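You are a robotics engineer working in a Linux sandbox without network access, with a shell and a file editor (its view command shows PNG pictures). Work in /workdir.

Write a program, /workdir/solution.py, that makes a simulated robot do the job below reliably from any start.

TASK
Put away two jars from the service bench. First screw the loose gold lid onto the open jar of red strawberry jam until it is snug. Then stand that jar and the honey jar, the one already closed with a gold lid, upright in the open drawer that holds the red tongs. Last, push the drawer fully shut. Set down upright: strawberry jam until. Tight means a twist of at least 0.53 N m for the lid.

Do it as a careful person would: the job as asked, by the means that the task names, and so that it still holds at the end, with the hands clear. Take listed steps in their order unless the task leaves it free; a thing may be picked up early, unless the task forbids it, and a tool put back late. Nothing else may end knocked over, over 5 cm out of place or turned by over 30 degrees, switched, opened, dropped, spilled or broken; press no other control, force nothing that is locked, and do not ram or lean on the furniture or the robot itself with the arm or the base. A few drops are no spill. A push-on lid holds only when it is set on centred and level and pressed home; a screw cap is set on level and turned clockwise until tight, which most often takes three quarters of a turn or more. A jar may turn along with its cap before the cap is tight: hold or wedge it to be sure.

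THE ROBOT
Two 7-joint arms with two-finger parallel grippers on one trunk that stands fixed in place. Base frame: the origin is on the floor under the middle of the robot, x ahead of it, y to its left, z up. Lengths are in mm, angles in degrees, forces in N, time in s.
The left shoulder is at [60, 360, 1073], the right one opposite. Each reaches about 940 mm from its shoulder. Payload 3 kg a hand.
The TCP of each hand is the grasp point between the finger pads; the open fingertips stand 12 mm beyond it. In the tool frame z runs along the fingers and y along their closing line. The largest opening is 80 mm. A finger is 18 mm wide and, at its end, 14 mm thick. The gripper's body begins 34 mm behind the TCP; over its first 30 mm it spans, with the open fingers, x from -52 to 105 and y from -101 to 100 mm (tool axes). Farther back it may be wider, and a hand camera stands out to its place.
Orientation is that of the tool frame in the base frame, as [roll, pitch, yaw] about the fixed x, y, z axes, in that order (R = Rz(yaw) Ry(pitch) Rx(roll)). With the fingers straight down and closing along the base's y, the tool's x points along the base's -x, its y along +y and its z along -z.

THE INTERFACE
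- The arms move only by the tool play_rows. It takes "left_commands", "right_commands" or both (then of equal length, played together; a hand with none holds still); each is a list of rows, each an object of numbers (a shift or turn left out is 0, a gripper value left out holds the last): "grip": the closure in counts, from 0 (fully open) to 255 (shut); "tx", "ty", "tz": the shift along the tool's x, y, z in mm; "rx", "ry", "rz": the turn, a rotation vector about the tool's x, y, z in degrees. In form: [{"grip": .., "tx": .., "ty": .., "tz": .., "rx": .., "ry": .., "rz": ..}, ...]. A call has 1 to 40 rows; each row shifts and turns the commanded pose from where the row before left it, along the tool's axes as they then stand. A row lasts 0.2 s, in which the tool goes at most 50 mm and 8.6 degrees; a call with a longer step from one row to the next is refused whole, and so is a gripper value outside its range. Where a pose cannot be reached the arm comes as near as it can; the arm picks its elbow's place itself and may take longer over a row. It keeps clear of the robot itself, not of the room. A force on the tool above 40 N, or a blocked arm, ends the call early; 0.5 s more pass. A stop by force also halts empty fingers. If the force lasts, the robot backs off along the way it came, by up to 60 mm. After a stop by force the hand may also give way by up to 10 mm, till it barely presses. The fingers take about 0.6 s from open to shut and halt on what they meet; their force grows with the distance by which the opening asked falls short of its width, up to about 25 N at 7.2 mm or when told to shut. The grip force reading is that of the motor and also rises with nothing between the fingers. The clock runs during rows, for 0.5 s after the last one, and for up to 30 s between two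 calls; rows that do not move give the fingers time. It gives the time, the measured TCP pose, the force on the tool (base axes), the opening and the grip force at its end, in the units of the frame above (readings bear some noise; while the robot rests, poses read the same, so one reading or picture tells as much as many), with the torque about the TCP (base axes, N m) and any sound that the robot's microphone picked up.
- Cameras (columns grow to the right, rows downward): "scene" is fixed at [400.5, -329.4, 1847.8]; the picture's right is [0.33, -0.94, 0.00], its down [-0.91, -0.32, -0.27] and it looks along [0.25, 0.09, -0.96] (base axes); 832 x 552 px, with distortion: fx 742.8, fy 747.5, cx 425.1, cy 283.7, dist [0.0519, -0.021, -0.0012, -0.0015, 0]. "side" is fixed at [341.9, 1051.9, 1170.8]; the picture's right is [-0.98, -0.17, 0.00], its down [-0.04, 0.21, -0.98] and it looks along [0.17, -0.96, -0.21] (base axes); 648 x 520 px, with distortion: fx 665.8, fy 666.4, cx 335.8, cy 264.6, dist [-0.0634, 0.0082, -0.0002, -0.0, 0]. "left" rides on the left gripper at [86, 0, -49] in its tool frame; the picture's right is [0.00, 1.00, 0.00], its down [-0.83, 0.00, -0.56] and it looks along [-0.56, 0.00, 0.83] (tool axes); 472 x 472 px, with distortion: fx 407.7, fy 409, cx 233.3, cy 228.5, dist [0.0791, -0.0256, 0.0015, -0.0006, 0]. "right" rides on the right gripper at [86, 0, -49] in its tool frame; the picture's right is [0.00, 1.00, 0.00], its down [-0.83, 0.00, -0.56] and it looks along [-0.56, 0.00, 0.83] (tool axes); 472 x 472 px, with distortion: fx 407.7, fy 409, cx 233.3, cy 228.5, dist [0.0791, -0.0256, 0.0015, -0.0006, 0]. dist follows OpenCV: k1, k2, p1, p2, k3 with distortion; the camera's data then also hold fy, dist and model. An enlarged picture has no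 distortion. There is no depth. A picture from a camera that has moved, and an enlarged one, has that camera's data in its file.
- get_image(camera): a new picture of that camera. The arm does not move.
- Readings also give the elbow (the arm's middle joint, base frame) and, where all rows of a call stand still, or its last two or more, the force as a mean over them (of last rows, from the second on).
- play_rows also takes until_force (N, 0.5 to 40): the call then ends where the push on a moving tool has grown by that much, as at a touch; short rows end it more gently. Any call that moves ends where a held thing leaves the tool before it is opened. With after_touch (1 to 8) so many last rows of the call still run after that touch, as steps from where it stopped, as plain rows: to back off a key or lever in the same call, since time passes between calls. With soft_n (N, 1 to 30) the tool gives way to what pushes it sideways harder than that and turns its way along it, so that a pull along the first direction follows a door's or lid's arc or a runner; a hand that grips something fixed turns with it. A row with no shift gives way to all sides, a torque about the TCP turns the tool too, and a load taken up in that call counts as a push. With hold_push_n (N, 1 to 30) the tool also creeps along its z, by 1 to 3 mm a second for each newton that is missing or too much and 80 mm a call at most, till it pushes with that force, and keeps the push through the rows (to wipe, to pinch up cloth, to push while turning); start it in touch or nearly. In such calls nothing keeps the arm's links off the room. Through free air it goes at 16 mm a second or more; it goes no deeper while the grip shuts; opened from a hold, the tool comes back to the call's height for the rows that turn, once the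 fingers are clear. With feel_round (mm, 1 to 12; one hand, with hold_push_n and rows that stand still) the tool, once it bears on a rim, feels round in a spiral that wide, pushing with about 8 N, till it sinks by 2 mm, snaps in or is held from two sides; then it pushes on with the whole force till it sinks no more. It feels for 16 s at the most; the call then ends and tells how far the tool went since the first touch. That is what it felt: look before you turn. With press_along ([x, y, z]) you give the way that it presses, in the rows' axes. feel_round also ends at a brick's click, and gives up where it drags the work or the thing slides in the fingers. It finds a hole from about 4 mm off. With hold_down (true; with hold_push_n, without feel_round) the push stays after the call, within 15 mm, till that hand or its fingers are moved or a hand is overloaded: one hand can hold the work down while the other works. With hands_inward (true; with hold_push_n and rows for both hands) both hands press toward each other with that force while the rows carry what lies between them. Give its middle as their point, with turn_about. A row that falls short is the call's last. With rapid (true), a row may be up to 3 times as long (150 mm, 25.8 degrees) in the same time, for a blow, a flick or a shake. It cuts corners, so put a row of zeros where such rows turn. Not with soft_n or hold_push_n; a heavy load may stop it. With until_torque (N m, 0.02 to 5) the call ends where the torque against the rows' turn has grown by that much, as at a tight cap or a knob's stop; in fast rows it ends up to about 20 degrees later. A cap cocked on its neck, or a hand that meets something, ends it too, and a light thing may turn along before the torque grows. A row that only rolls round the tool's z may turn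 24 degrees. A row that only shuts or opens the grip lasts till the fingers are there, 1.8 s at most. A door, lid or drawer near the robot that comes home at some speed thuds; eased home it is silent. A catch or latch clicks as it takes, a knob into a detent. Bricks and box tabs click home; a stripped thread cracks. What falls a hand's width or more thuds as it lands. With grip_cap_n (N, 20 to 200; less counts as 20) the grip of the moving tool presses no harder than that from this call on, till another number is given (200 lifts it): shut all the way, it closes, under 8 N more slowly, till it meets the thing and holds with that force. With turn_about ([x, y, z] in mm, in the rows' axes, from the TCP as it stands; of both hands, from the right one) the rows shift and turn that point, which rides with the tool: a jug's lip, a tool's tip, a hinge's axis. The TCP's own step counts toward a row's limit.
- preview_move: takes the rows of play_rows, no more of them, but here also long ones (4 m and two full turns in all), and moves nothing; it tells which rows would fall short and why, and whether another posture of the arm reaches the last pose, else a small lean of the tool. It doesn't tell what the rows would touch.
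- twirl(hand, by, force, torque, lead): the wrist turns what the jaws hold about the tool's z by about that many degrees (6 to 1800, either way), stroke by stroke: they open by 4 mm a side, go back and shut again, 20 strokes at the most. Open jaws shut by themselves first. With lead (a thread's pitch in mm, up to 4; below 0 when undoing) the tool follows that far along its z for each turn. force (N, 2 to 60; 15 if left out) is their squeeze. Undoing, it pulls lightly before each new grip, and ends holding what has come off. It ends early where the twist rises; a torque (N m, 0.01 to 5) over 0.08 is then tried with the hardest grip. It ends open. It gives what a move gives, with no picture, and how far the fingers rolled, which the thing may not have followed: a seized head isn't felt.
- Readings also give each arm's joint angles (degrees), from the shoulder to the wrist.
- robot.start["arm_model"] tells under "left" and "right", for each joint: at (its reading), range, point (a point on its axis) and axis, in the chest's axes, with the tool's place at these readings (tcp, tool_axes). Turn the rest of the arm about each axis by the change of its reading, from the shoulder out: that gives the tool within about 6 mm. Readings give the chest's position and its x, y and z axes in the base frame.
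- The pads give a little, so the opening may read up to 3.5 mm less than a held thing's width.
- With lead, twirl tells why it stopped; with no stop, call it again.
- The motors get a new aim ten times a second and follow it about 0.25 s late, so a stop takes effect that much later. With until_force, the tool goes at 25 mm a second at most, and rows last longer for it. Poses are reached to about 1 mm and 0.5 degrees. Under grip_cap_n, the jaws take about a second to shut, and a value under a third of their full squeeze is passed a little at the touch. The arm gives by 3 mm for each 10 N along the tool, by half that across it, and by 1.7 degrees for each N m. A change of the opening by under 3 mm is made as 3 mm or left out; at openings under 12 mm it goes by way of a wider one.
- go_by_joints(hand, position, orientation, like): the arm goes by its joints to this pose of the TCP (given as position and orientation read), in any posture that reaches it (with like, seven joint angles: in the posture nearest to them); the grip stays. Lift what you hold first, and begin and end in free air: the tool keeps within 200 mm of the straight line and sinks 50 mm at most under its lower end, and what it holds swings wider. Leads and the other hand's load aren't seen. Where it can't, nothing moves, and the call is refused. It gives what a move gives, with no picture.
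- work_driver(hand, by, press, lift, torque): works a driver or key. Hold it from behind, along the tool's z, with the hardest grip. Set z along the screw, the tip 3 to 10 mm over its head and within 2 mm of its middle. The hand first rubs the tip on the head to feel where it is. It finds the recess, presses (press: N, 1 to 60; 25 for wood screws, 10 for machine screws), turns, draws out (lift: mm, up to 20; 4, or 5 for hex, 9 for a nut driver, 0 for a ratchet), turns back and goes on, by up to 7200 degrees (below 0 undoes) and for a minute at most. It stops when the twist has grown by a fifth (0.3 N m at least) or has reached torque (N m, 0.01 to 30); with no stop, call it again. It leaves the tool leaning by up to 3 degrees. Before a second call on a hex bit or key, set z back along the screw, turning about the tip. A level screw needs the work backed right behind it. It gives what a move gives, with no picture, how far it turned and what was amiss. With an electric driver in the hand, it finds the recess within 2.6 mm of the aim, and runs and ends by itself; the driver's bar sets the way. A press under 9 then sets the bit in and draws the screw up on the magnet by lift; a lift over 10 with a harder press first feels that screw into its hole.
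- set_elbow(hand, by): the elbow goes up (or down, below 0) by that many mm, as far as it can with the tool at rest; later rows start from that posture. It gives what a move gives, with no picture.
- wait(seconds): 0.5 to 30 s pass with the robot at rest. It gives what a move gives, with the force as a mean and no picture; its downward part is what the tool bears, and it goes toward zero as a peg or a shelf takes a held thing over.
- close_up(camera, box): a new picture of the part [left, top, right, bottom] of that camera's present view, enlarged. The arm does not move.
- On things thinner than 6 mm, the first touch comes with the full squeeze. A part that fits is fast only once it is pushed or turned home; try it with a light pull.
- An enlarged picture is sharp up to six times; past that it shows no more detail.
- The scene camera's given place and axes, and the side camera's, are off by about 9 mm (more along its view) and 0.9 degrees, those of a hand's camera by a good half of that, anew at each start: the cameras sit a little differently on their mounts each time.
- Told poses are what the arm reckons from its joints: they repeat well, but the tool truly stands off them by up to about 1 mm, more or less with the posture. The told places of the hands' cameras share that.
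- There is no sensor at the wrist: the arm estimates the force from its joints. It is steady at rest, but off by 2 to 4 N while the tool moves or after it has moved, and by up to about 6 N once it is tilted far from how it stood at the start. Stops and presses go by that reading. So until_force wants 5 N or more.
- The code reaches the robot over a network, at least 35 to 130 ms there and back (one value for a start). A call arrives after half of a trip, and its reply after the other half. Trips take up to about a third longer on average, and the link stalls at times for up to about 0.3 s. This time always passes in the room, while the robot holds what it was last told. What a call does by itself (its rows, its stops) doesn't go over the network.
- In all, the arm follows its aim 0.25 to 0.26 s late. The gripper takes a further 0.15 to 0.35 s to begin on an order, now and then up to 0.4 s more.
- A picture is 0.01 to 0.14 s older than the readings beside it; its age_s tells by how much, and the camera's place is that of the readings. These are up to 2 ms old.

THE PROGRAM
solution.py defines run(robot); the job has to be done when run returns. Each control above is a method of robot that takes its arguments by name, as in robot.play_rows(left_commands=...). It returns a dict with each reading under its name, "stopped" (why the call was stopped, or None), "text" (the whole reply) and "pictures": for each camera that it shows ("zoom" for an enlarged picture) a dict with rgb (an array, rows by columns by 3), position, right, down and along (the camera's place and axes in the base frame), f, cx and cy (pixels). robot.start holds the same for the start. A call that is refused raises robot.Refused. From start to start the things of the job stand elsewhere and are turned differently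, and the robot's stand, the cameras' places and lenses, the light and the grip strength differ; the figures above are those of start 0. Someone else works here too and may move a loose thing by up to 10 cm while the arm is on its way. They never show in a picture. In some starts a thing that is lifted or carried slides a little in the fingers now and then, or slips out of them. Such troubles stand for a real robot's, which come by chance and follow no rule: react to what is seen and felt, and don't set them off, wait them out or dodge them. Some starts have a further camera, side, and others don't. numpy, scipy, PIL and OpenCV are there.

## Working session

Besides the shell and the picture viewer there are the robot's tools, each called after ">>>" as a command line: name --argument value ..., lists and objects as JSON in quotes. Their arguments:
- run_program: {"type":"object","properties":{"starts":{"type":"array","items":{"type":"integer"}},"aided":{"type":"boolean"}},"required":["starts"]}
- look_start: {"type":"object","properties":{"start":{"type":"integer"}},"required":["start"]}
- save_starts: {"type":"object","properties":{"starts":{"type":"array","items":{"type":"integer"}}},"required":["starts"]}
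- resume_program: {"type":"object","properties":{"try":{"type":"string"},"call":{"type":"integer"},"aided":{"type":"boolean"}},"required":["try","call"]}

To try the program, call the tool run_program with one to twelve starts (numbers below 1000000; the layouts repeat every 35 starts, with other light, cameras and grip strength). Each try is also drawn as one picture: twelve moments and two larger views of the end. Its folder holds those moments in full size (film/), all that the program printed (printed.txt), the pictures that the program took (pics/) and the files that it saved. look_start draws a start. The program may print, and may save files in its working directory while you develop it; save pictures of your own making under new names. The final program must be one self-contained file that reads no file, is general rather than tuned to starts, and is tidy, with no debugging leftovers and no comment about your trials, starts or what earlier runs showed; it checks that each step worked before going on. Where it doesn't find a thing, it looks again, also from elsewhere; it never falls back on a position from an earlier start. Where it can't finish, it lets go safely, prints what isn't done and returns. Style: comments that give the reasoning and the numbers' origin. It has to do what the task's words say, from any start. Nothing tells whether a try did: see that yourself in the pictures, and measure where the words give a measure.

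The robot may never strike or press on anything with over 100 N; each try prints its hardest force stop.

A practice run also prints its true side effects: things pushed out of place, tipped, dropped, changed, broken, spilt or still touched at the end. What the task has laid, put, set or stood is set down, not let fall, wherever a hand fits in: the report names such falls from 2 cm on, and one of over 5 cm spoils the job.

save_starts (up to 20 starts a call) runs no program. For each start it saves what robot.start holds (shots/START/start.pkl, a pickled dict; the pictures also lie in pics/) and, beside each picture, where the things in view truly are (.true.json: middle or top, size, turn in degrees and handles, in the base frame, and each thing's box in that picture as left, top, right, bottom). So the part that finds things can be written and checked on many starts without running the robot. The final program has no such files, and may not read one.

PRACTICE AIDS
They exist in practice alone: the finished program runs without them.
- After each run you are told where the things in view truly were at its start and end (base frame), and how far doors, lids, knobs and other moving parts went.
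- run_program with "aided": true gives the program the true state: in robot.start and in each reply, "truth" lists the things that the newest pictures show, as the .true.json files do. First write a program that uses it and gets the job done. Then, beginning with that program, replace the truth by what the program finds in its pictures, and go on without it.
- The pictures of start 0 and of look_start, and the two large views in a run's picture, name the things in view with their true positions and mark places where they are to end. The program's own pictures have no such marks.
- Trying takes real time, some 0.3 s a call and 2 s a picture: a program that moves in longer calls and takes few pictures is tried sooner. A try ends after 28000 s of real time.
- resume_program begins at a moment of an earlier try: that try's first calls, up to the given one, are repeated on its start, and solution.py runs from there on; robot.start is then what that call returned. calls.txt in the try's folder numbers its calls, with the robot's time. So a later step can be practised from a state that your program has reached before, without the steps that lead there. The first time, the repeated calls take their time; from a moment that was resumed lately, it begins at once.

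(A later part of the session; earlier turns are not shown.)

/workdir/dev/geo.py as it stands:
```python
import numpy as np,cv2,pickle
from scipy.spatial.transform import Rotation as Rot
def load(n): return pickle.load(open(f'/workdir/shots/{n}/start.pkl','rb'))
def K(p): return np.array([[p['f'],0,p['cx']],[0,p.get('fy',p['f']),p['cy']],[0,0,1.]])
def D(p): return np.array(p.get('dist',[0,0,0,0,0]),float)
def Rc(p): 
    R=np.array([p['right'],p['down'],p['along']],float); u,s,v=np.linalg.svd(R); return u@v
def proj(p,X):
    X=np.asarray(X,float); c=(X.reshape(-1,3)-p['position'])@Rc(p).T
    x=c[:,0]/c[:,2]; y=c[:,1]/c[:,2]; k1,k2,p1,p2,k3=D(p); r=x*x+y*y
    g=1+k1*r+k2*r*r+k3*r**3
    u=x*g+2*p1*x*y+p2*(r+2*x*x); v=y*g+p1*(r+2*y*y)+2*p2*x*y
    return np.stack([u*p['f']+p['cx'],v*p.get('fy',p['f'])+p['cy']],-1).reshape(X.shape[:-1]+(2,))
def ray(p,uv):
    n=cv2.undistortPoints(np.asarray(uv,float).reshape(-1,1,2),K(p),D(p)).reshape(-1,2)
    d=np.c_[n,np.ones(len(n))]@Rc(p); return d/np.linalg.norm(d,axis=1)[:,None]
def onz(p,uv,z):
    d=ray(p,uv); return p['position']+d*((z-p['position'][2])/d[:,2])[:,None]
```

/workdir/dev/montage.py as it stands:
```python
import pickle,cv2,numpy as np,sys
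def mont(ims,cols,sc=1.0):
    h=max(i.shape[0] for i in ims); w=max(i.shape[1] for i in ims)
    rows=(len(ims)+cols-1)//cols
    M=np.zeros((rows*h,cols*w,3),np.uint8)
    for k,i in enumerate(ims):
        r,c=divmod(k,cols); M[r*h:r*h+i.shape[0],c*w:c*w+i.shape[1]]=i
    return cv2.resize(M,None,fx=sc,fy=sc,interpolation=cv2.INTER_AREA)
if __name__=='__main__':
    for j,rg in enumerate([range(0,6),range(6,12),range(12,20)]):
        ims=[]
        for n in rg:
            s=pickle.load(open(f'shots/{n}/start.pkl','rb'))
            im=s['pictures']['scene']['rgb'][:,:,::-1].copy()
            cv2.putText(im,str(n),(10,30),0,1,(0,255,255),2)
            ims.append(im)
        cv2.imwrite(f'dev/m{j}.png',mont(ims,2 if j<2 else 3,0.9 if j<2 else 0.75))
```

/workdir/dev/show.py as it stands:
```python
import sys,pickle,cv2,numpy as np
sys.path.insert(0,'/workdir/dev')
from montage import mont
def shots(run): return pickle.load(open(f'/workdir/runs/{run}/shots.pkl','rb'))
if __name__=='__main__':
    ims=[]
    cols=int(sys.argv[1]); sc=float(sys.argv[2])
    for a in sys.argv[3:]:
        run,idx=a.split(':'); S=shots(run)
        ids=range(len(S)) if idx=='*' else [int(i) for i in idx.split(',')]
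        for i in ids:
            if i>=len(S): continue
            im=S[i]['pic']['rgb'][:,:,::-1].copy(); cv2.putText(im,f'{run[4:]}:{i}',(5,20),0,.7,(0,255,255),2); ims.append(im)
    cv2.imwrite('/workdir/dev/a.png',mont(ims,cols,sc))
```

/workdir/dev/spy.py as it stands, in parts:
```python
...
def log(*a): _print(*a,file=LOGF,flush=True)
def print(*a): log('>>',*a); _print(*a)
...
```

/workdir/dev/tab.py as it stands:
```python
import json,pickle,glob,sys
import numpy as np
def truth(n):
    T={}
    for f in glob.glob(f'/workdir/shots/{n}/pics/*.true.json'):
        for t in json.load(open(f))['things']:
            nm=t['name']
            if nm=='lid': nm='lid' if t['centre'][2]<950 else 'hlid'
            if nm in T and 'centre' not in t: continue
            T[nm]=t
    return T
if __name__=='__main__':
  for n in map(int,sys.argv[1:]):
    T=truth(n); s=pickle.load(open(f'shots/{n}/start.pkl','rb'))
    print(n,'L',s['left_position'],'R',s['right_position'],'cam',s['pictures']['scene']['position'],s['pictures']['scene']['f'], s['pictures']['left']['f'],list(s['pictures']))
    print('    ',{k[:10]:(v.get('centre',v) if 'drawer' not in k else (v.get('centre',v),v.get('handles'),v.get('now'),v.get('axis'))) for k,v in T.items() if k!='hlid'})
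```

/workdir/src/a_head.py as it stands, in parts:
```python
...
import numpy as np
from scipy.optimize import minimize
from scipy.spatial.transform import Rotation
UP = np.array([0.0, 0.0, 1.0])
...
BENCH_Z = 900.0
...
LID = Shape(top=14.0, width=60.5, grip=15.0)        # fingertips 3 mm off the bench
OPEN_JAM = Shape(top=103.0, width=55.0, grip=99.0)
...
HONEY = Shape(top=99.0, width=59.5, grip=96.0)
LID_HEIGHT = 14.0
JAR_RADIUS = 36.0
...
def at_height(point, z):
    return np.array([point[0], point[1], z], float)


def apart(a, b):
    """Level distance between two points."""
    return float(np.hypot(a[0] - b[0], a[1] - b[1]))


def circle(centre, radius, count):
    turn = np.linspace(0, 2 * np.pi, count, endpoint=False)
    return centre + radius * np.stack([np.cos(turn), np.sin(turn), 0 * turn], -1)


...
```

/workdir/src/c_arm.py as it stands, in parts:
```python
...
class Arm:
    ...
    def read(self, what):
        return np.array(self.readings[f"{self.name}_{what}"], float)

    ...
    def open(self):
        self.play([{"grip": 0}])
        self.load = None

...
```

```bash
cd /workdir && cat > dev/lay.py <<'EOF'
import sys; sys.path.insert(0,'/workdir/dev')
from tab import truth
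import numpy as np
def layout(n):
    T=truth(n); f=lambda k:next((v for a,v in T.items() if a.startswith(k) and 'centre' in v),None)
    d=f('second'); ax=-np.array(d['axis']); b=np.degrees(np.arctan2(ax[1],ax[0])); lf=np.array([-ax[1],ax[0],0])
    o=np.array(d['handles'][0])+39*ax; o[2]=0; e=o+197*ax
    loc=lambda t:(int((np.array(t['centre'])-e)@ax),int((np.array(t['centre'])-e)@lf))
    return T,f,o,b,loc
if __name__=='__main__':
  print(list(truth(1)))
  for n in range(35):
    try: T,f,o,b,loc=layout(n)
    except Exception as e: print(n,'?',e); continue
    s=f'{n:2d} o {o[:2].astype(int)} b {b:.0f}'
    for k in('lid','straw','honey','toast r','toaster','sandw','bread','tongs'):
        t=f(k); s+=f' {k[:7]} '+(str(loc(t)).replace(' ','') if t else '-')
    print(s)
  for k,v in truth(1).items(): print(k,v.get('centre'),v.get('size'),v.get('yaw'))
EOF
python3 dev/lay.py
```

```text
['strawberry jam jar', 'honey jar', 'second left service bench drawer', 'hlid', 'lid', 'toast rack']
 0 o [ 389 -223] b -0 lid - straw (216,-149) honey (124,101) toast r (329,156) toaster - sandw - bread - tongs -
 1 o [389  77] b -0 lid (29,-137) straw (104,-276) honey (126,108) toast r (264,93) toaster - sandw - bread - tongs -
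 2 o [339 227] b -0 lid (94,-260) straw (192,-459) honey (291,-223) toast r - toaster - sandw - bread - tongs -
 3 o [389  77] b -0 lid (94,-87) straw (227,-226) honey (55,0) toast r (329,143) toaster - sandw (413,-357) bread - tongs -
 4 o [ 541 -361] b -45 lid (93,-74) straw (183,-79) honey (202,216) toast r - toaster - sandw - bread - tongs -
 5 o [389  77] b -0 lid (54,-137) straw (277,-178) honey (99,128) toast r (289,93) toaster - sandw - bread - tongs -
 6 o [439 -73] b -0 lid (94,-50) straw (305,-91) honey (58,194) toast r - toaster - sandw - bread - tongs -
 7 o [289  77] b -0 lid (37,-137) straw (249,-281) honey (55,-46) toast r (272,93) toaster (439,123) sandw - bread - tongs -
 8 o [389  77] b -0 lid (149,-137) straw (165,-431) honey (82,220) toast r (384,93) toaster - sandw - bread - tongs -
 9 o [389 277] b -0 lid (94,-280) straw (83,-510) honey (263,-177) toast r - toaster - sandw - bread - tongs -
10 o [389 177] b -0 lid (94,-255) straw (46,-469) honey (92,43) toast r - toaster - sandw - bread - tongs -
11 o [389  77] b -0 lid (94,-33) straw (193,-366) honey (266,60) toast r (329,197) toaster - sandw - bread - tongs -
12 o [389  77] b -0 lid (94,-304) straw (235,-565) honey (51,68) toast r (329,-74) toaster - sandw - bread - tongs -
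13 o [339 127] b -0 lid (94,-33) straw (282,-25) honey (210,158) toast r (329,197) toaster - sandw - bread - tongs -
14 o [489 177] b -0 lid (94,-277) straw (221,-522) honey (105,147) toast r - toaster - sandw - bread - tongs -
15 o [389  77] b -0 lid (94,-311) straw (280,-305) honey (101,54) toast r - toaster - sandw - bread - tongs -
16 o [389 -23] b -0 lid (94,-241) straw (123,-144) honey (42,146) toast r (329,-11) toaster - sandw - bread - tongs -
17 o [439  27] b -0 lid (94,-39) straw (243,-226) honey (80,173) toast r (329,191) toaster - sandw - bread - tongs -
18 o [389  77] b -0 lid (94,-177) straw (136,-411) honey (224,-68) toast r (329,53) toaster - sandw - bread - tongs -
19 o [439 -73] b -0 lid (94,-38) straw (270,-158) honey (125,138) toast r - toaster - sandw - bread - tongs -
20 o [389 -23] b -0 lid (94,-224) straw (218,-147) honey (169,177) toast r - toaster - sandw - bread - tongs -
21 o [389  77] b -0 lid (94,-301) straw (109,-576) honey (172,-205) toast r (329,-71) toaster - sandw - bread - tongs -
22 o [ 539 -173] b -0 lid - straw (199,-386) honey (175,-137) toast r - toaster - sandw - bread - tongs -
23 o [389  77] b -0 lid (94,-184) straw (311,-293) honey (35,170) toast r (329,46) toaster - sandw - bread - tongs -
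24 o [389  77] b -0 lid (94,-10) straw (307,-41) honey (214,79) toast r - toaster - sandw - bread - tongs -
25 o [489 -23] b -0 lid (94,-75) straw (299,-257) honey (114,34) toast r - toaster - sandw - bread - tongs -
26 o [489 -23] b -0 lid (49,-137) straw (197,-109) honey (63,153) toast r - toaster - sandw - bread - tongs -
27 o [389 -23] b -0 lid (94,-209) straw (151,-105) honey (56,138) toast r - toaster - sandw - bread - tongs -
28 o [389  77] b -0 lid (94,-37) straw (200,-179) honey (180,222) toast r (329,193) toaster - sandw - bread - tongs -
29 o [389  77] b -0 lid (94,-178) straw (254,-248) honey (118,81) toast r (329,52) toaster - sandw - bread - tongs -
30 o [361 117] b 45 lid (93,-101) straw (47,-399) honey (202,178) toast r (330,129) toaster (440,122) sandw - bread - tongs -
31 o [439  27] b -0 lid - straw (285,-266) honey (183,186) toast r - toaster - sandw - bread - tongs -
32 o [439  27] b -0 lid (94,-93) straw (75,-268) honey (64,38) toast r (329,137) toaster - sandw - bread - tongs -
33 o [439  77] b -0 lid (94,-34) straw (188,-361) honey (107,222) toast r (329,196) toaster - sandw - bread - tongs -
34 o [489  77] b -0 lid (94,-211) straw (191,-271) honey (126,205) toast r - toaster - sandw - bread - tongs -
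strawberry jam jar [690.0, -199.0, 951.0] [72.0, 72.0, 103.0] -80.0
honey jar [712.0, 185.0, 948.0] [70.0, 70.0, 96.0] -131.0
second left service bench drawer [679.0, 77.0, 626.0] None None
hlid [712.0, 185.0, 992.0] [60.0, 59.0, 14.0] -131.0
lid [615.0, -60.0, 907.0] [61.0, 61.0, 14.0] -90.0
toast rack [850.0, 170.0, 960.0] [150.0, 76.0, 120.0] -90.0
```

```bash
cd /workdir && cat > dev/fing3.py <<'EOF'
from fing import *
np.set_printoptions(linewidth=200,precision=1,suppress=True)
# silhouette of the pad, back-projected on the pad's face, for a few cameras
for run,h,q,g,e in C[2:12:3]:
    gb=cv2.GaussianBlur(g,(0,0),0.7)
    for sg in(-1,1):
        c=proj(q,np.array([5,sg*46,2.])); th=(gb[int(c[1]),int(c[0])]+gb[int(c[1]),int(c[0]-sg*70)])/2
        m=(gb<th).astype(np.uint8); m[:320]=0; n,l=cv2.connectedComponents(m); m=(l==l[int(c[1]),int(c[0])]).astype(np.uint8)
        cn=max(cv2.findContours(m,0,1)[0],key=len); ap=cv2.approxPolyDP(cn,1.3,True)[:,0].astype(float)
        ap=ap[(ap[:,0]>2)&(ap[:,0]<469)&(ap[:,1]<470)]; ap=ap[np.argsort(ap[:,1])]
        d=ray(q,ap); X=q['position']+d*((sg*40-q['position'][1])/d[:,1])[:,None]
        print(run,h,sg,X[:,[0,2]].tolist().__repr__()[:0],' '.join(f'({a:.1f},{b:.1f})' for a,b in X[:,[0,2]] if a<12))
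EOF
python3 dev/fing3.py
```

```text
006_start11 right -1  
006_start11 right 1  (6.2,10.8) (2.9,11.2) (2.3,9.6) (-2.3,11.3) (-5.2,11.6) (-6.3,10.8) (-5.8,9.7) (-8.0,8.4) (-8.6,5.2) (-4.9,0.8) (-8.6,0.2)
006_start2 right -1  
006_start2 right 1  (8.5,9.4) (6.3,10.4) (4.1,10.5) (3.6,9.2) (-0.9,10.5) (-3.6,10.4) (-6.5,8.0)
006_start3 left -1  (6.1,11.3) (2.5,11.9) (2.0,10.2) (-3.5,12.0) (-7.6,10.3) (-8.8,5.9) (-5.0,1.2) (-8.7,0.3) (-8.6,-5.3) (7.6,-13.9)
006_start3 left 1  (6.3,10.7) (4.0,11.0) (3.5,8.9) (-2.0,11.1) (-5.9,9.6) (-7.3,4.8) (-3.5,0.1) (-7.5,-0.6) (2.1,-11.0) (-7.3,-6.2) (-2.9,-8.7) (10.9,-15.9)
006_start4 right -1  (7.1,11.6) (4.5,13.1) (8.1,9.6) (2.3,13.2) (1.4,11.7) (-3.1,13.4) (5.3,6.7) (-6.7,12.8) (-8.9,10.5) (-9.4,7.2)
006_start4 right 1  (5.7,12.5) (2.8,13.1) (1.9,11.4) (-1.8,12.8) (-3.6,13.0) (-7.7,11.1) (-8.7,6.8)
```

```bash
cd /workdir && cat > src/b_vision.py <<'EOF'
# --------------------------------------------------------------------------- vision

# Outline of an open finger pad as its own camera sees it (tool frame, the +y finger):
# along the end face, across the tip, round the far corner and up the far side.
PAD_OUTLINE = np.array([[6.5, 51, 11.3], [6.5, 40, 11.3], [-4, 40, 11.5],
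                        [-8.5, 40, 7], [-8.5, 40, -5]])


class View:
    """A hand-camera picture, undistorted, with the camera's mounting error taken out.

    `error` is a shift along the camera's axes and a roll about its line of sight.
    Colours are logarithms of channel ratios, which shadows and exposure leave alone."""

    def __init__(self, picture, error):
        axes = np.array([picture[key] for key in ("right", "down", "along")], float)
        self.place = picture["position"] + error[:3] @ axes
        self.axes = Rotation.from_euler("z", -error[3], degrees=True).as_matrix() @ axes
        self.lens = np.array([[picture["f"], 0, picture["cx"]],
                              [0, picture["fy"], picture["cy"]], [0, 0, 1]])
        size = picture["rgb"].shape[1::-1]
        maps = cv2.initUndistortRectifyMap(self.lens, np.array(picture["dist"]), None,
                                           self.lens, size, cv2.CV_32FC1)
        rgb = cv2.GaussianBlur(picture["rgb"].astype(np.float32), (0, 0), 0.6)
        rgb = cv2.remap(rgb, *maps, cv2.INTER_LINEAR, borderValue=(np.nan,) * 3)
        red, green, blue = np.log(rgb + 8).transpose(2, 0, 1)
        self.light = (red + green + blue) / 3
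        self.redness = red - green      # wood 0.2, honey 0.4 to 0.8, jam 0.7 to 1.6
        self.yellow = green - blue      # floor 0.1, wood 0.3, gold 0.8
        self.red = np.clip((self.redness - 0.4) / 0.3, 0, 1) * (self.yellow < 0.3)
        self.gold = np.clip((self.yellow - 0.45) / 0.25, 0, 1)

    def project(self, points):
        seen = (points - self.place) @ (self.lens @ self.axes).T
        return seen[..., :2] / np.maximum(seen[..., 2:], 1.0)

    def on_level(self, pixels, z):
        """Where the rays of these pixels meet a level plane."""
        pixels = np.reshape(pixels, (-1, 2))
        rays = np.c_[pixels, np.ones(len(pixels))] @ np.linalg.inv(self.lens @ self.axes).T
        return self.place + rays * (z - self.place[2]) / np.minimum(rays[:, 2:], -1e-3)

    def sample(self, channel, points):
        """Values of a channel where points appear; NaN outside the picture."""
        column, row = np.moveaxis(self.project(points), -1, 0)
        return map_coordinates(channel, [row, column], order=1, cval=np.nan, prefilter=False)

    def mean(self, channel, points):
        """Mean over the last axis of the points; those out of sight count as zero."""
        return np.nan_to_num(self.sample(channel, points)).mean(-1)

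    def step(self, channel, points, across):
        """How much higher the channel is on one side of the points than on the other."""
        return np.nan_to_num(self.sample(channel, points + across)
                             - self.sample(channel, points - across))


def search(score, start, reach, step, rounds=1):
    """The best candidate on a grid round `start`, and its score.  Each further round
    searches a grid half as wide-meshed round the best so far."""
    best, reach, step = (np.array(v, float) for v in (start, reach, step))
    for _ in range(rounds):
        ticks = [s * np.arange(-n, n + 1) for s, n in zip(step, np.ceil(reach / step))]
        grid = best + np.stack(np.meshgrid(*ticks), -1).reshape(-1, len(best))
        scores = np.concatenate([score(grid[i:i + 4000]) for i in range(0, len(grid), 4000)])
        best = grid[np.argmax(scores)]
        reach, step = np.minimum(reach, step), step / 2
    return best, float(scores.max())


def polyline(corners, count):
    """`count` points on each side of a polyline."""
    corners = np.asarray(corners, float)
    part = (np.arange(count)[:, None, None] + 0.5) / count
    return (corners[:-1] + part * (corners[1:] - corners[:-1])).reshape(-1, 3)


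def mounting_error(pictures, position, axes):
    """Error of a hand camera's told place, from where it sees its own open fingers.
    `position` and `axes` are the tool's pose at the last picture."""
    views = [View(picture, np.zeros(4)) for picture in pictures]
    # The dark pads stay put in the pictures while the background changes.
    view, light = views[-1], np.max([view.light for view in views], axis=0)
    pad = polyline(PAD_OUTLINE, 10)
    pads = (position + np.r_[pad, pad * [1, -1, 1]] @ axes.T - view.place) @ view.axes.T
    outward = np.repeat([[0, -1, 1], [0, 1, 1]], len(pad), axis=0) @ axes.T

    def score(errors, margin):
        rolls = Rotation.from_euler("z", errors[:, 3:], degrees=True).as_matrix()
        points = view.place + (pads - errors[:, None, :3]) @ rolls @ view.axes
        return np.clip(view.step(light, points, margin * outward), -0.6, 0.6).mean(-1)

    # The reach is three times the stated mounting error, which is largest along the view.
    error, _ = search(lambda e: score(e, 1.5), np.zeros(4), (12, 12, 21, 0), (1.5, 1.5, 3, 1))
    error, _ = search(lambda e: score(e, 0.6), error, (2, 2, 4, 1.2), (0.7, 0.7, 1.4, 0.4), 2)
    error, fit = search(lambda e: score(e, 0.25), error, (0.4, 0.4, 0.8, 0.2), (0.2, 0.2, 0.4, 0.1), 2)
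    return error, fit
EOF
sed -i 's/^from scipy.optimize import minimize/from scipy.ndimage import map_coordinates/' src/a_head.py
cat > dev/vis.py <<'EOF'
import sys,glob,os,pickle,time; sys.path.insert(0,'/workdir/dev')
exec(open('/workdir/src/a_head.py').read()); exec(open('/workdir/src/b_vision.py').read())
from show import shots
from montage import mont
np.set_printoptions(linewidth=200,precision=2,suppress=True)
def pose(s): h=s['cam']; return np.array(s['state'][h+'_position']),Rotation.from_euler('xyz',s['state'][h+'_orientation'],degrees=True).as_matrix()
RUNS=[os.path.basename(d) for d in sorted(glob.glob('/workdir/runs/006_*'))]
def errs(S):
    out={}
    for h in('left','right'):
        Q=[s for s in S if s['cam']==h][:3]
        if Q: out[h]=mounting_error([s['pic'] for s in Q],*pose(Q[-1]))
    return out
if __name__=='__main__':
    E=pickle.load(open('dev/camerr.pkl','rb')); O={}; D=[]
    for run in RUNS:
        t=time.time(); e=errs(shots(run)); O[run]={h:v[0] for h,v in e.items()}
        for h in e:
            ref=E.get((run,h)); d=None
            if ref and ref[2][0]<0.45: d=e[h][0]-ref[0][[0,1,2,5]]; D.append(d)
            print(run,h,e[h][0],round(e[h][1],2),'diff',d)
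    print(np.mean(D,0),np.std(D,0),time.time()-t); pickle.dump(O,open('dev/ferr.pkl','wb'))
EOF
python3 dev/vis.py
```

```text
006_start0 left [ 2.15 -6.8   1.2   0.5 ] 0.39 diff None
006_start0 right [-4.75 -1.8   8.2  -0.35] 0.37 diff [-1.73  0.38 -0.53 -0.38]
006_start11 left [ 2.2   2.45 -9.4  -0.1 ] 0.46 diff [-0.96  0.79 -1.59 -0.12]
006_start11 right [ 1.15  1.7   2.   -0.2 ] 0.46 diff [-0.45 -0.43 -0.91  0.18]
006_start14 left [-1.    0.95 -1.8   0.05] 0.49 diff [-1.36  1.29 -2.41 -0.45]
006_start14 right [ 3.2  1.  -0.   0.7] 0.47 diff [ 1.09 -0.54 -1.    0.1 ]
006_start2 left [  5.75  -4.1  -11.2    0.2 ] 0.49 diff None
006_start2 right [ 0.55 -1.4  10.6  -0.25] 0.37 diff [ 1.2   0.05 -0.11  0.31]
006_start22 left [-0.35  3.6  -2.4  -0.35] 0.49 diff None
006_start22 right [  0.55  -3.9  -11.2   -0.5 ] 0.47 diff [-1.33 -0.51 -1.2  -0.31]
006_start24 left [ 2.1  -1.55 -9.5   0.65] 0.45 diff [ 1.13 -1.02  0.07  0.27]
006_start24 right [ 3.55  1.35  3.1  -0.2 ] 0.43 diff None
006_start25 left [-0.65  1.45 -1.    0.25] 0.46 diff None
006_start25 right [ -0.35  -0.85 -11.4    0.  ] 0.5 diff None
006_start3 left [  5.1   -1.1  -14.9   -0.25] 0.47 diff [ 0.46  0.17 -0.31 -0.07]
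006_start3 right [-4.7  3.6  2.4  0.2] 0.48 diff [-0.22  0.52 -0.81  0.03]
006_start30 left [-1.85 -3.55 -9.8  -0.05] 0.49 diff [-0.49  1.09 -1.01 -0.17]
006_start30 right [ 4.55 -3.6  -2.6  -0.1 ] 0.45 diff None
006_start4 left [  1.05   5.35 -10.5    0.65] 0.48 diff None
006_start4 right [ 4.   -1.45  7.3   0.15] 0.37 diff [ 0.76 -0.09 -2.19  0.22]
006_start7 left [ 0.    1.65 -4.7  -0.4 ] 0.46 diff [-1.13  0.47  0.11 -0.23]
006_start7 right [ 0.6  3.9 -3.8  0.4] 0.49 diff [ 0.35 -0.15 -1.09  0.07]
006_start9 left [-3.1   4.3  -1.8   0.15] 0.44 diff [ 0.33  0.5  -0.19  0.03]
006_start9 right [ 3.35 -5.2   1.3  -0.25] 0.42 diff [ 0.29 -0.13 -1.11 -0.  ]
[-0.13  0.15 -0.89 -0.03] [0.94 0.61 0.72 0.22] 0.2192070484161377
```

```bash
cd /workdir && cat > dev/v2.py <<'EOF'
from vis import *
FE=pickle.load(open('dev/ferr.pkl','rb'))
ims=[]
for run,i in (('006_start0',9),('006_start0',10),('006_start9',9),('006_start25',9),('006_start14',9),('006_start3',9)):
    S=shots(run); s=S[i]; v=View(s['pic'],FE[run][s['cam']]); c=at_height(S[-1]['mem']['jam']['centre'],0)
    p=s['pic']; im=cv2.undistort(p['rgb'],v.lens,np.array(p['dist']))[:,:,::-1]; o=np.int32(v.project(c+UP*975))-110; o=np.clip(o,0,252)
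    im=cv2.resize(im[o[1]:o[1]+220,o[0]:o[0]+220],None,fx=2.5,fy=2.5,interpolation=cv2.INTER_CUBIC)
    for r,z,col in((27,1003,(0,255,0)),(33,965,(255,255,0))):
        for q in (v.project(circle(c+UP*z,r,24))-o+.5)*2.5-.5: cv2.circle(im,tuple(np.int32(q+.5)),1,col,-1)
    ims.append(im)
cv2.imwrite('dev/a.png',mont(ims,3))
EOF
python3 dev/v2.py
```

```text
(no output)
```

View /workdir/dev/a.png

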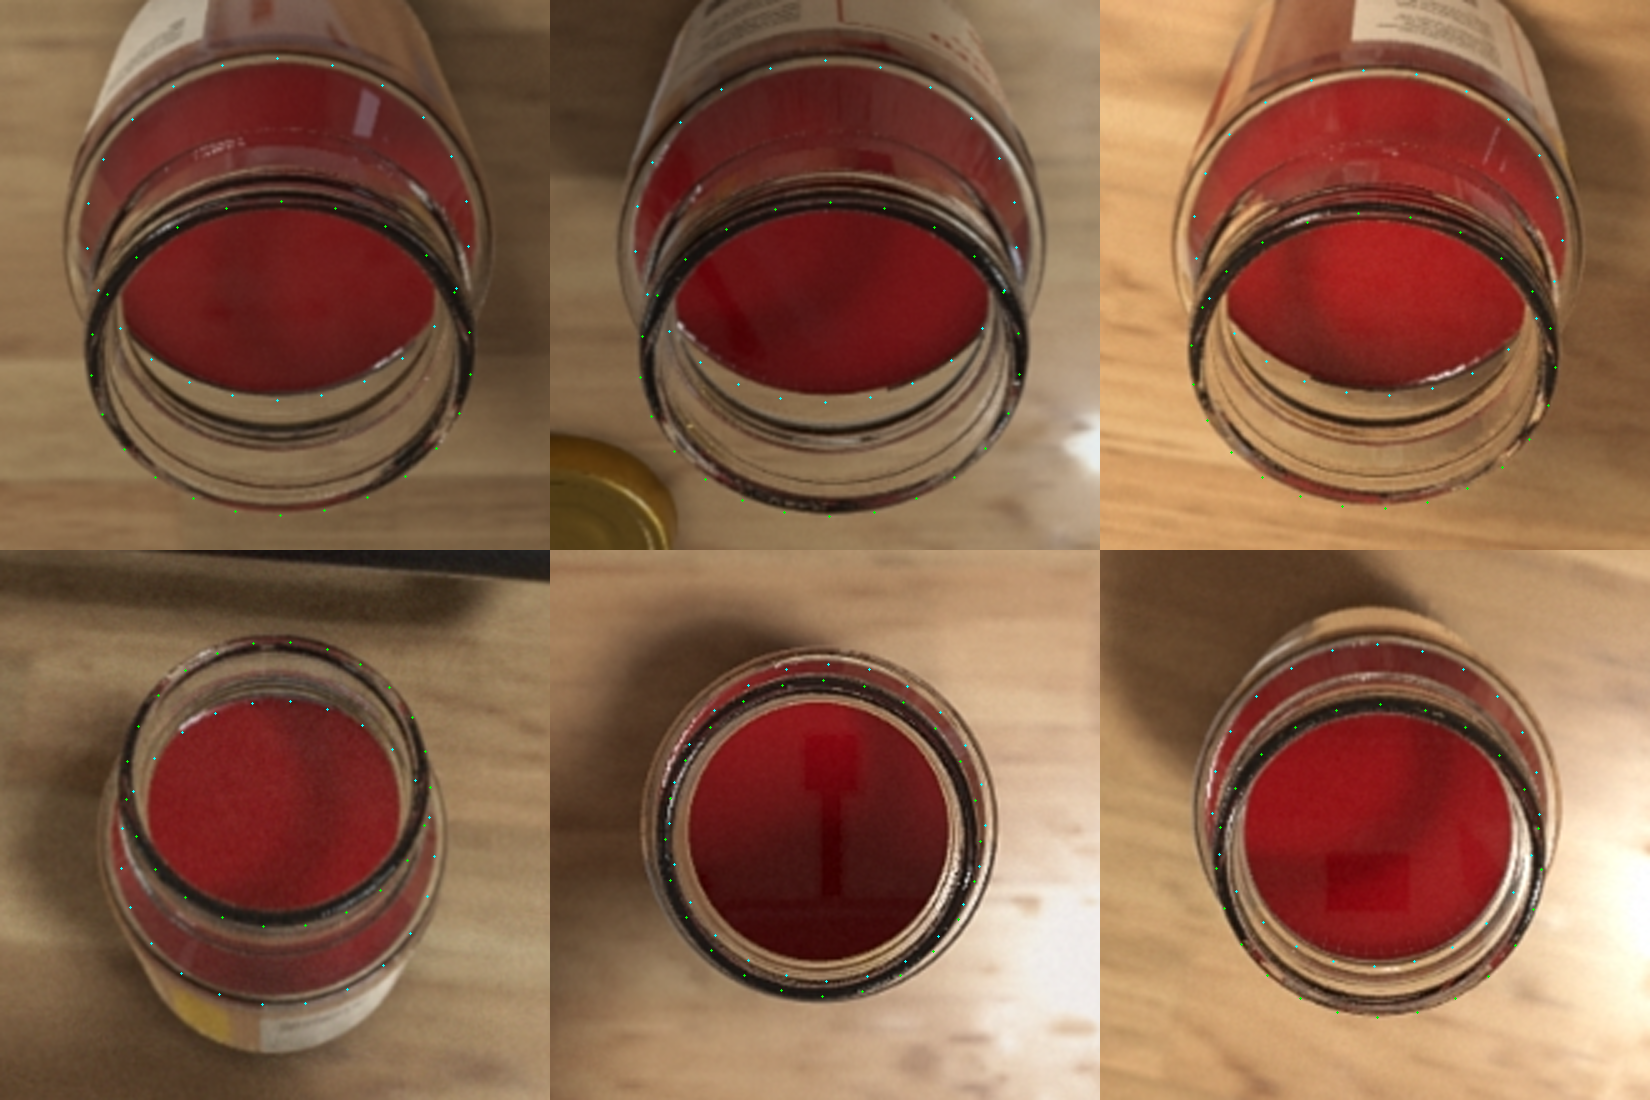

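```bash
cd /workdir && cat >> src/b_vision.py <<'EOF'


def on_bench(spots, height=0.0):
    """Level coordinates as points so high over the bench, ready to have offsets added."""
    return np.c_[spots, np.full(len(spots), BENCH_Z + height)][:, None]


def lid_fit(view, shape, seed, reach):
    """Place and score (0 to 1) of a gold lid whose top is as high as the shape's."""
    outward = circle(0, 1.0, 36)
    disc = np.r_[circle(0, 10, 6), circle(0, 19, 12), circle(0, 26, 18)]

    def outline(spots):
        # Toward the camera the outline is the skirt's lower edge, elsewhere the top's.
        points = on_bench(spots, shape.top - LID_ROUNDING) + shape.width / 2 * outward
        facing = ((view.place - points) * outward).sum(-1, keepdims=True) > 0
        return points - facing * (LID_HEIGHT - 2 * LID_ROUNDING) * UP

    def coarse(spots):
        return (view.mean(view.gold, on_bench(spots, shape.top) + disc)
                - view.mean(view.gold, outline(spots) + 4.0 * outward))

    def fine(spots):
        return np.clip(view.step(view.yellow, outline(spots), -outward), -0.4, 0.4).mean(-1)

    spot, score = search(coarse, seed[:2], (reach, reach), (4, 4), 2)
    spot, _ = search(fine, spot, (4, 4), (1, 1), 3)
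    return at_height(spot, BENCH_Z), score


def mouth_fit(view, seed, reach):
    """Place and score (0 to 1) of the open jar: a red disc under a dark glass rim."""
    outward = circle(0, 1.0, 48)
    disc = np.r_[circle(0, 10, 6), circle(0, 19, 12), circle(0, 28, 18)]
    toward = at_height(view.place - seed, 0)
    # On the camera's side the jam shows through the glass below its surface as well.
    beyond = JAR_RADIUS * outward[outward @ toward < 0.3 * np.linalg.norm(toward)]

    def coarse(spots):
        surface = on_bench(spots, JAM_LEVEL)
        return (view.mean(view.red, surface + disc) - view.mean(view.red, surface + beyond)
                - view.mean(view.gold, on_bench(spots, OPEN_JAM.top) + disc))

    def fine(spots):
        rim = on_bench(spots, OPEN_JAM.top - 1) + RIM_RADIUS * outward
        darker = sum(view.step(view.light, rim + side * outward, side * outward)
                     for side in (-1.2, 1.2))
        return np.clip(darker, -1, 1).mean(-1)

    spot, score = search(coarse, seed[:2], (reach, reach), (4, 4), 2)
    spot, _ = search(fine, spot, (5, 5), (1, 1), 3)
    return at_height(spot, BENCH_Z), score


def sightings(view, shape):
    """Places where the picture shows a thing of this shape, each with its score."""
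    is_open = shape is OPEN_JAM
    colour, level = (view.red, JAM_LEVEL) if is_open else (view.gold, shape.top)
    mask = cv2.morphologyEx(np.uint8(colour > 0.5), cv2.MORPH_OPEN, np.ones((5, 5)))
    _, _, stats, middles = cv2.connectedComponentsWithStats(mask)
    found = []
    for area, middle in zip(stats[1:, cv2.CC_STAT_AREA], middles[1:]):
        seed = view.on_level(middle, BENCH_Z + level)[0]
        distance = np.linalg.norm(seed - view.place)
        if distance > 1200 or area * (distance / view.lens[0, 0]) ** 2 < 300:   # mm squared
            continue
        fit = mouth_fit(view, seed, 52) if is_open else lid_fit(view, shape, seed, 36)
        if fit[1] > LEAST_SCORE:
            found.append(fit)
    return found
EOF
python3 - <<'EOF'
s=open('/workdir/src/b_vision.py').read()
s=s.replace('''                        [-8.5, 40, 7], [-8.5, 40, -5]])
''','''                        [-8.5, 40, 7], [-8.5, 40, -5]])
LID_ROUNDING = 1.0      # its edges are rounded, so the outline runs a little inside them
RIM_RADIUS = 26.5       # middle of the glass at the jar's mouth
JAM_LEVEL = 65.0
LEAST_SCORE = 0.1
''')
open('/workdir/src/b_vision.py','w').write(s)
EOF
cat > dev/v3.py <<'EOF'
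from vis import *
res={k:[] for k in('lid','jam','honey')}; FP=[]; 
for run in RUNS:
    S=shots(run); FE={h:v[0] for h,v in errs(S).items()}; mem=S[-1]['mem']
    for i,s in enumerate(S):
        v=View(s['pic'],FE[s['cam']])
        for nm,sh in(('lid',LID),('jam',OPEN_JAM),('honey',HONEY)):
            T=at_height(mem[nm]['centre'],900); f=sightings(v,sh); good=[x for x in f if apart(x[0],T)<20]
            uv=v.project(circle(T+UP*(sh.top if nm!='jam' else 65),30,12)); full=(uv>8).all() and (uv<464).all() and not((uv[:,1]>335)&(abs(uv[:,0]-236)>130)).any()
            for x in f:
                if apart(x[0],T)>=20: FP.append((round(x[1],2),nm,run[9:],i,tuple(int(a) for a in x[0][:2]-T[:2])))
            if good:
                g=max(good,key=lambda x:x[1]); P,R=pose(s); fw=at_height(v.place-T,0); fw=at_height(-R[:,0] if i<7 else -R[:,0],0); fw/=np.linalg.norm(fw); d=g[0]-T
                res[nm].append((run[9:],i,full,g[1],d@fw,d@np.cross(UP,fw),np.linalg.norm(v.place-T),abs(R[2,2])))
            elif full: print('MISS',nm,run,i)
print(sorted(FP)[::-1][:25])
for nm,l in res.items():
    for tag,sel in(('survey',[x for x in l if x[1]<7 and x[2]]),('close',[x for x in l if x[1]>=7 and x[2] and x[6]<290 and x[7]>.99]),('lean',[x for x in l if x[1]>=7 and x[2] and x[6]<330 and x[7]<.99])):
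        if not sel: continue
        A=np.array([x[3:6] for x in sel]); print(nm,tag,len(sel),'score min/med',A[:,0].min().round(2),np.median(A[:,0]).round(2),'bias',A[:,1:].mean(0),'sd',A[:,1:].std(0),'max',abs(A[:,1:]).max(0), 'worst',[(x[0],x[1],round(x[3],2)) for x in sorted(sel,key=lambda x:x[3])[:3]])
EOF
time python3 dev/v3.py
```

```text
MISS lid 006_start3 5
MISS lid 006_start3 10
[(0.82, 'honey', '7', 2, (-54, -138)), (0.82, 'honey', '30', 2, (62, -396)), (0.81, 'honey', '9', 5, (-231, -34)), (0.81, 'honey', '9', 1, (-230, -162)), (0.81, 'honey', '4', 0, (-340, -56)), (0.8, 'honey', '9', 4, (-236, -56)), (0.8, 'honey', '9', 2, (-237, -178)), (0.8, 'honey', '3', 2, (-25, -146)), (0.8, 'honey', '24', 2, (-178, -176)), (0.8, 'honey', '14', 2, (-89, -468)), (0.79, 'jam', '24', 1, (-20, -12)), (0.79, 'honey', '3', 1, (-28, -138)), (0.79, 'honey', '24', 5, (-173, -35)), (0.79, 'honey', '24', 4, (-182, -42)), (0.79, 'honey', '22', 0, (-166, -80)), (0.79, 'honey', '14', 1, (-95, -460)), (0.78, 'jam', '25', 5, (-44, 24)), (0.78, 'honey', '7', 1, (-49, -139)), (0.78, 'honey', '25', 5, (-89, -32)), (0.78, 'honey', '22', 1, (-176, -98)), (0.77, 'honey', '0', 5, (-95, -54)), (0.77, 'honey', '0', 1, (-101, -172)), (0.77, 'honey', '0', 0, (-97, -161)), (0.76, 'honey', '25', 2, (-109, -157)), (0.76, 'honey', '0', 2, (-99, -179))]
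lid survey 32 score min/med 0.68 0.95 bias [-0.63 -0.53] sd [4.6  3.63] max [12.57  6.36] worst [('7', 5, 0.68), ('2', 5, 0.87), ('14', 5, 0.9)]
lid close 26 score min/med 0.55 1.0 bias [-0.91 -0.13] sd [0.99 0.77] max [2.74 1.64] worst [('4', 10, 0.55), ('7', 11, 0.83), ('2', 8, 0.94)]
jam survey 25 score min/med 0.77 0.92 bias [-2.24 -0.89] sd [4.43 3.63] max [10.6   7.83] worst [('3', 5, 0.77), ('24', 2, 0.79), ('24', 5, 0.79)]
jam close 12 score min/med 0.77 0.83 bias [-0.06 -0.03] sd [0.81 0.64] max [1.8  1.46] worst [('4', 10, 0.77), ('9', 10, 0.82), ('0', 9, 0.82)]
jam lean 6 score min/med 0.77 0.81 bias [-0.14 -0.  ] sd [0.6 0.7] max [1.33 1.07] worst [('25', 9, 0.77), ('30', 9, 0.81), ('22', 9, 0.81)]
honey survey 23 score min/med 0.77 0.94 bias [-2.07 -0.15] sd [6.45 4.03] max [14.33  8.4 ] worst [('3', 5, 0.77), ('7', 5, 0.8), ('3', 4, 0.84)]
honey close 12 score min/med 0.84 1.0 bias [-0.43  0.03] sd [0.48 0.62] max [0.99 1.35] worst [('3', 10, 0.84), ('3', 11, 0.98), ('7', 12, 0.99)]
honey lean 5 score min/med 0.97 0.99 bias [-0.66  0.32] sd [0.94 0.95] max [2.34 1.58] worst [('2', 11, 0.97), ('9', 11, 0.97), ('22', 10, 0.99)]
real	0m8.182s
user	0m8.283s
sys	0m0.713s
```

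```bash
cd /workdir && python3 - <<'EOF'
s=open('/workdir/src/b_vision.py').read()
s=s.replace('''    spot, score = search(coarse, seed[:2], (reach, reach), (4, 4), 2)
    spot, _ = search(fine, spot, (4, 4), (1, 1), 3)
    return at_height(spot, BENCH_Z), score
''','''    spot, _ = search(coarse, seed[:2], (reach, reach), (4, 4), 2)
    spot, _ = search(fine, spot, (4, 4), (1, 1), 3)
    # Only at its true height does a lid look the right size, gold right up to the outline.
    score = view.step(view.gold, outline([spot]), -2.5 * outward).mean()
    return at_height(spot, BENCH_Z), float(score)
''')
open('/workdir/src/b_vision.py','w').write(s)
EOF
sed -i 's/^print(sorted(FP).*/for k in res: print([x for x in sorted(FP)[::-1] if x[1]==k][:8])/' dev/v3.py; python3 dev/v3.py
```

```text
MISS lid 006_start3 5
MISS lid 006_start3 10
[(0.45, 'lid', '2', 4, (302, -14)), (0.43, 'lid', '30', 3, (-87, 325)), (0.43, 'lid', '3', 5, (15, 34)), (0.42, 'lid', '30', 4, (-86, 317)), (0.42, 'lid', '11', 5, (261, 50)), (0.39, 'lid', '25', 7, (83, 181)), (0.39, 'lid', '14', 5, (101, 423)), (0.39, 'lid', '11', 4, (267, 54))]
[(0.79, 'jam', '24', 1, (-20, -12)), (0.78, 'jam', '25', 5, (-44, 24)), (0.59, 'jam', '22', 1, (4, 20)), (0.55, 'jam', '0', 5, (-50, 72)), (0.54, 'jam', '0', 3, (128, 1255)), (0.53, 'jam', '22', 7, (-27, 18)), (0.46, 'jam', '25', 2, (-45, -14)), (0.43, 'jam', '4', 5, (-172, 530))]
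[(0.33, 'honey', '7', 2, (-54, -138)), (0.32, 'honey', '2', 0, (-23, -834)), (0.3, 'honey', '7', 3, (120, 472)), (0.3, 'honey', '30', 3, (59, -278)), (0.29, 'honey', '9', 1, (-230, -162)), (0.29, 'honey', '7', 1, (-49, -139)), (0.28, 'honey', '4', 0, (-340, -56)), (0.28, 'honey', '3', 2, (-25, -146))]
lid survey 32 score min/med 0.42 0.75 bias [-0.63 -0.53] sd [4.6  3.63] max [12.57  6.36] worst [('7', 5, 0.42), ('11', 2, 0.53), ('14', 5, 0.54)]
lid close 26 score min/med 0.45 0.88 bias [-0.91 -0.13] sd [0.99 0.77] max [2.74 1.64] worst [('4', 10, 0.45), ('2', 8, 0.71), ('7', 11, 0.73)]
jam survey 25 score min/med 0.77 0.92 bias [-2.24 -0.89] sd [4.43 3.63] max [10.6   7.83] worst [('3', 5, 0.77), ('24', 2, 0.79), ('24', 5, 0.79)]
jam close 12 score min/med 0.77 0.83 bias [-0.06 -0.03] sd [0.81 0.64] max [1.8  1.46] worst [('4', 10, 0.77), ('9', 10, 0.82), ('0', 9, 0.82)]
jam lean 6 score min/med 0.77 0.81 bias [-0.14 -0.  ] sd [0.6 0.7] max [1.33 1.07] worst [('25', 9, 0.77), ('30', 9, 0.81), ('22', 9, 0.81)]
honey survey 23 score min/med 0.35 0.68 bias [-2.07 -0.15] sd [6.45 4.03] max [14.33  8.4 ] worst [('11', 2, 0.35), ('2', 2, 0.46), ('11', 5, 0.47)]
honey close 12 score min/med 0.71 0.94 bias [-0.42  0.05] sd [0.49 0.62] max [0.99 1.35] worst [('3', 10, 0.71), ('7', 11, 0.86), ('0', 12, 0.87)]
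honey lean 5 score min/med 0.68 0.81 bias [-0.66  0.32] sd [0.94 0.95] max [2.34 1.58] worst [('11', 11, 0.68), ('25', 10, 0.68), ('2', 11, 0.81)]
```

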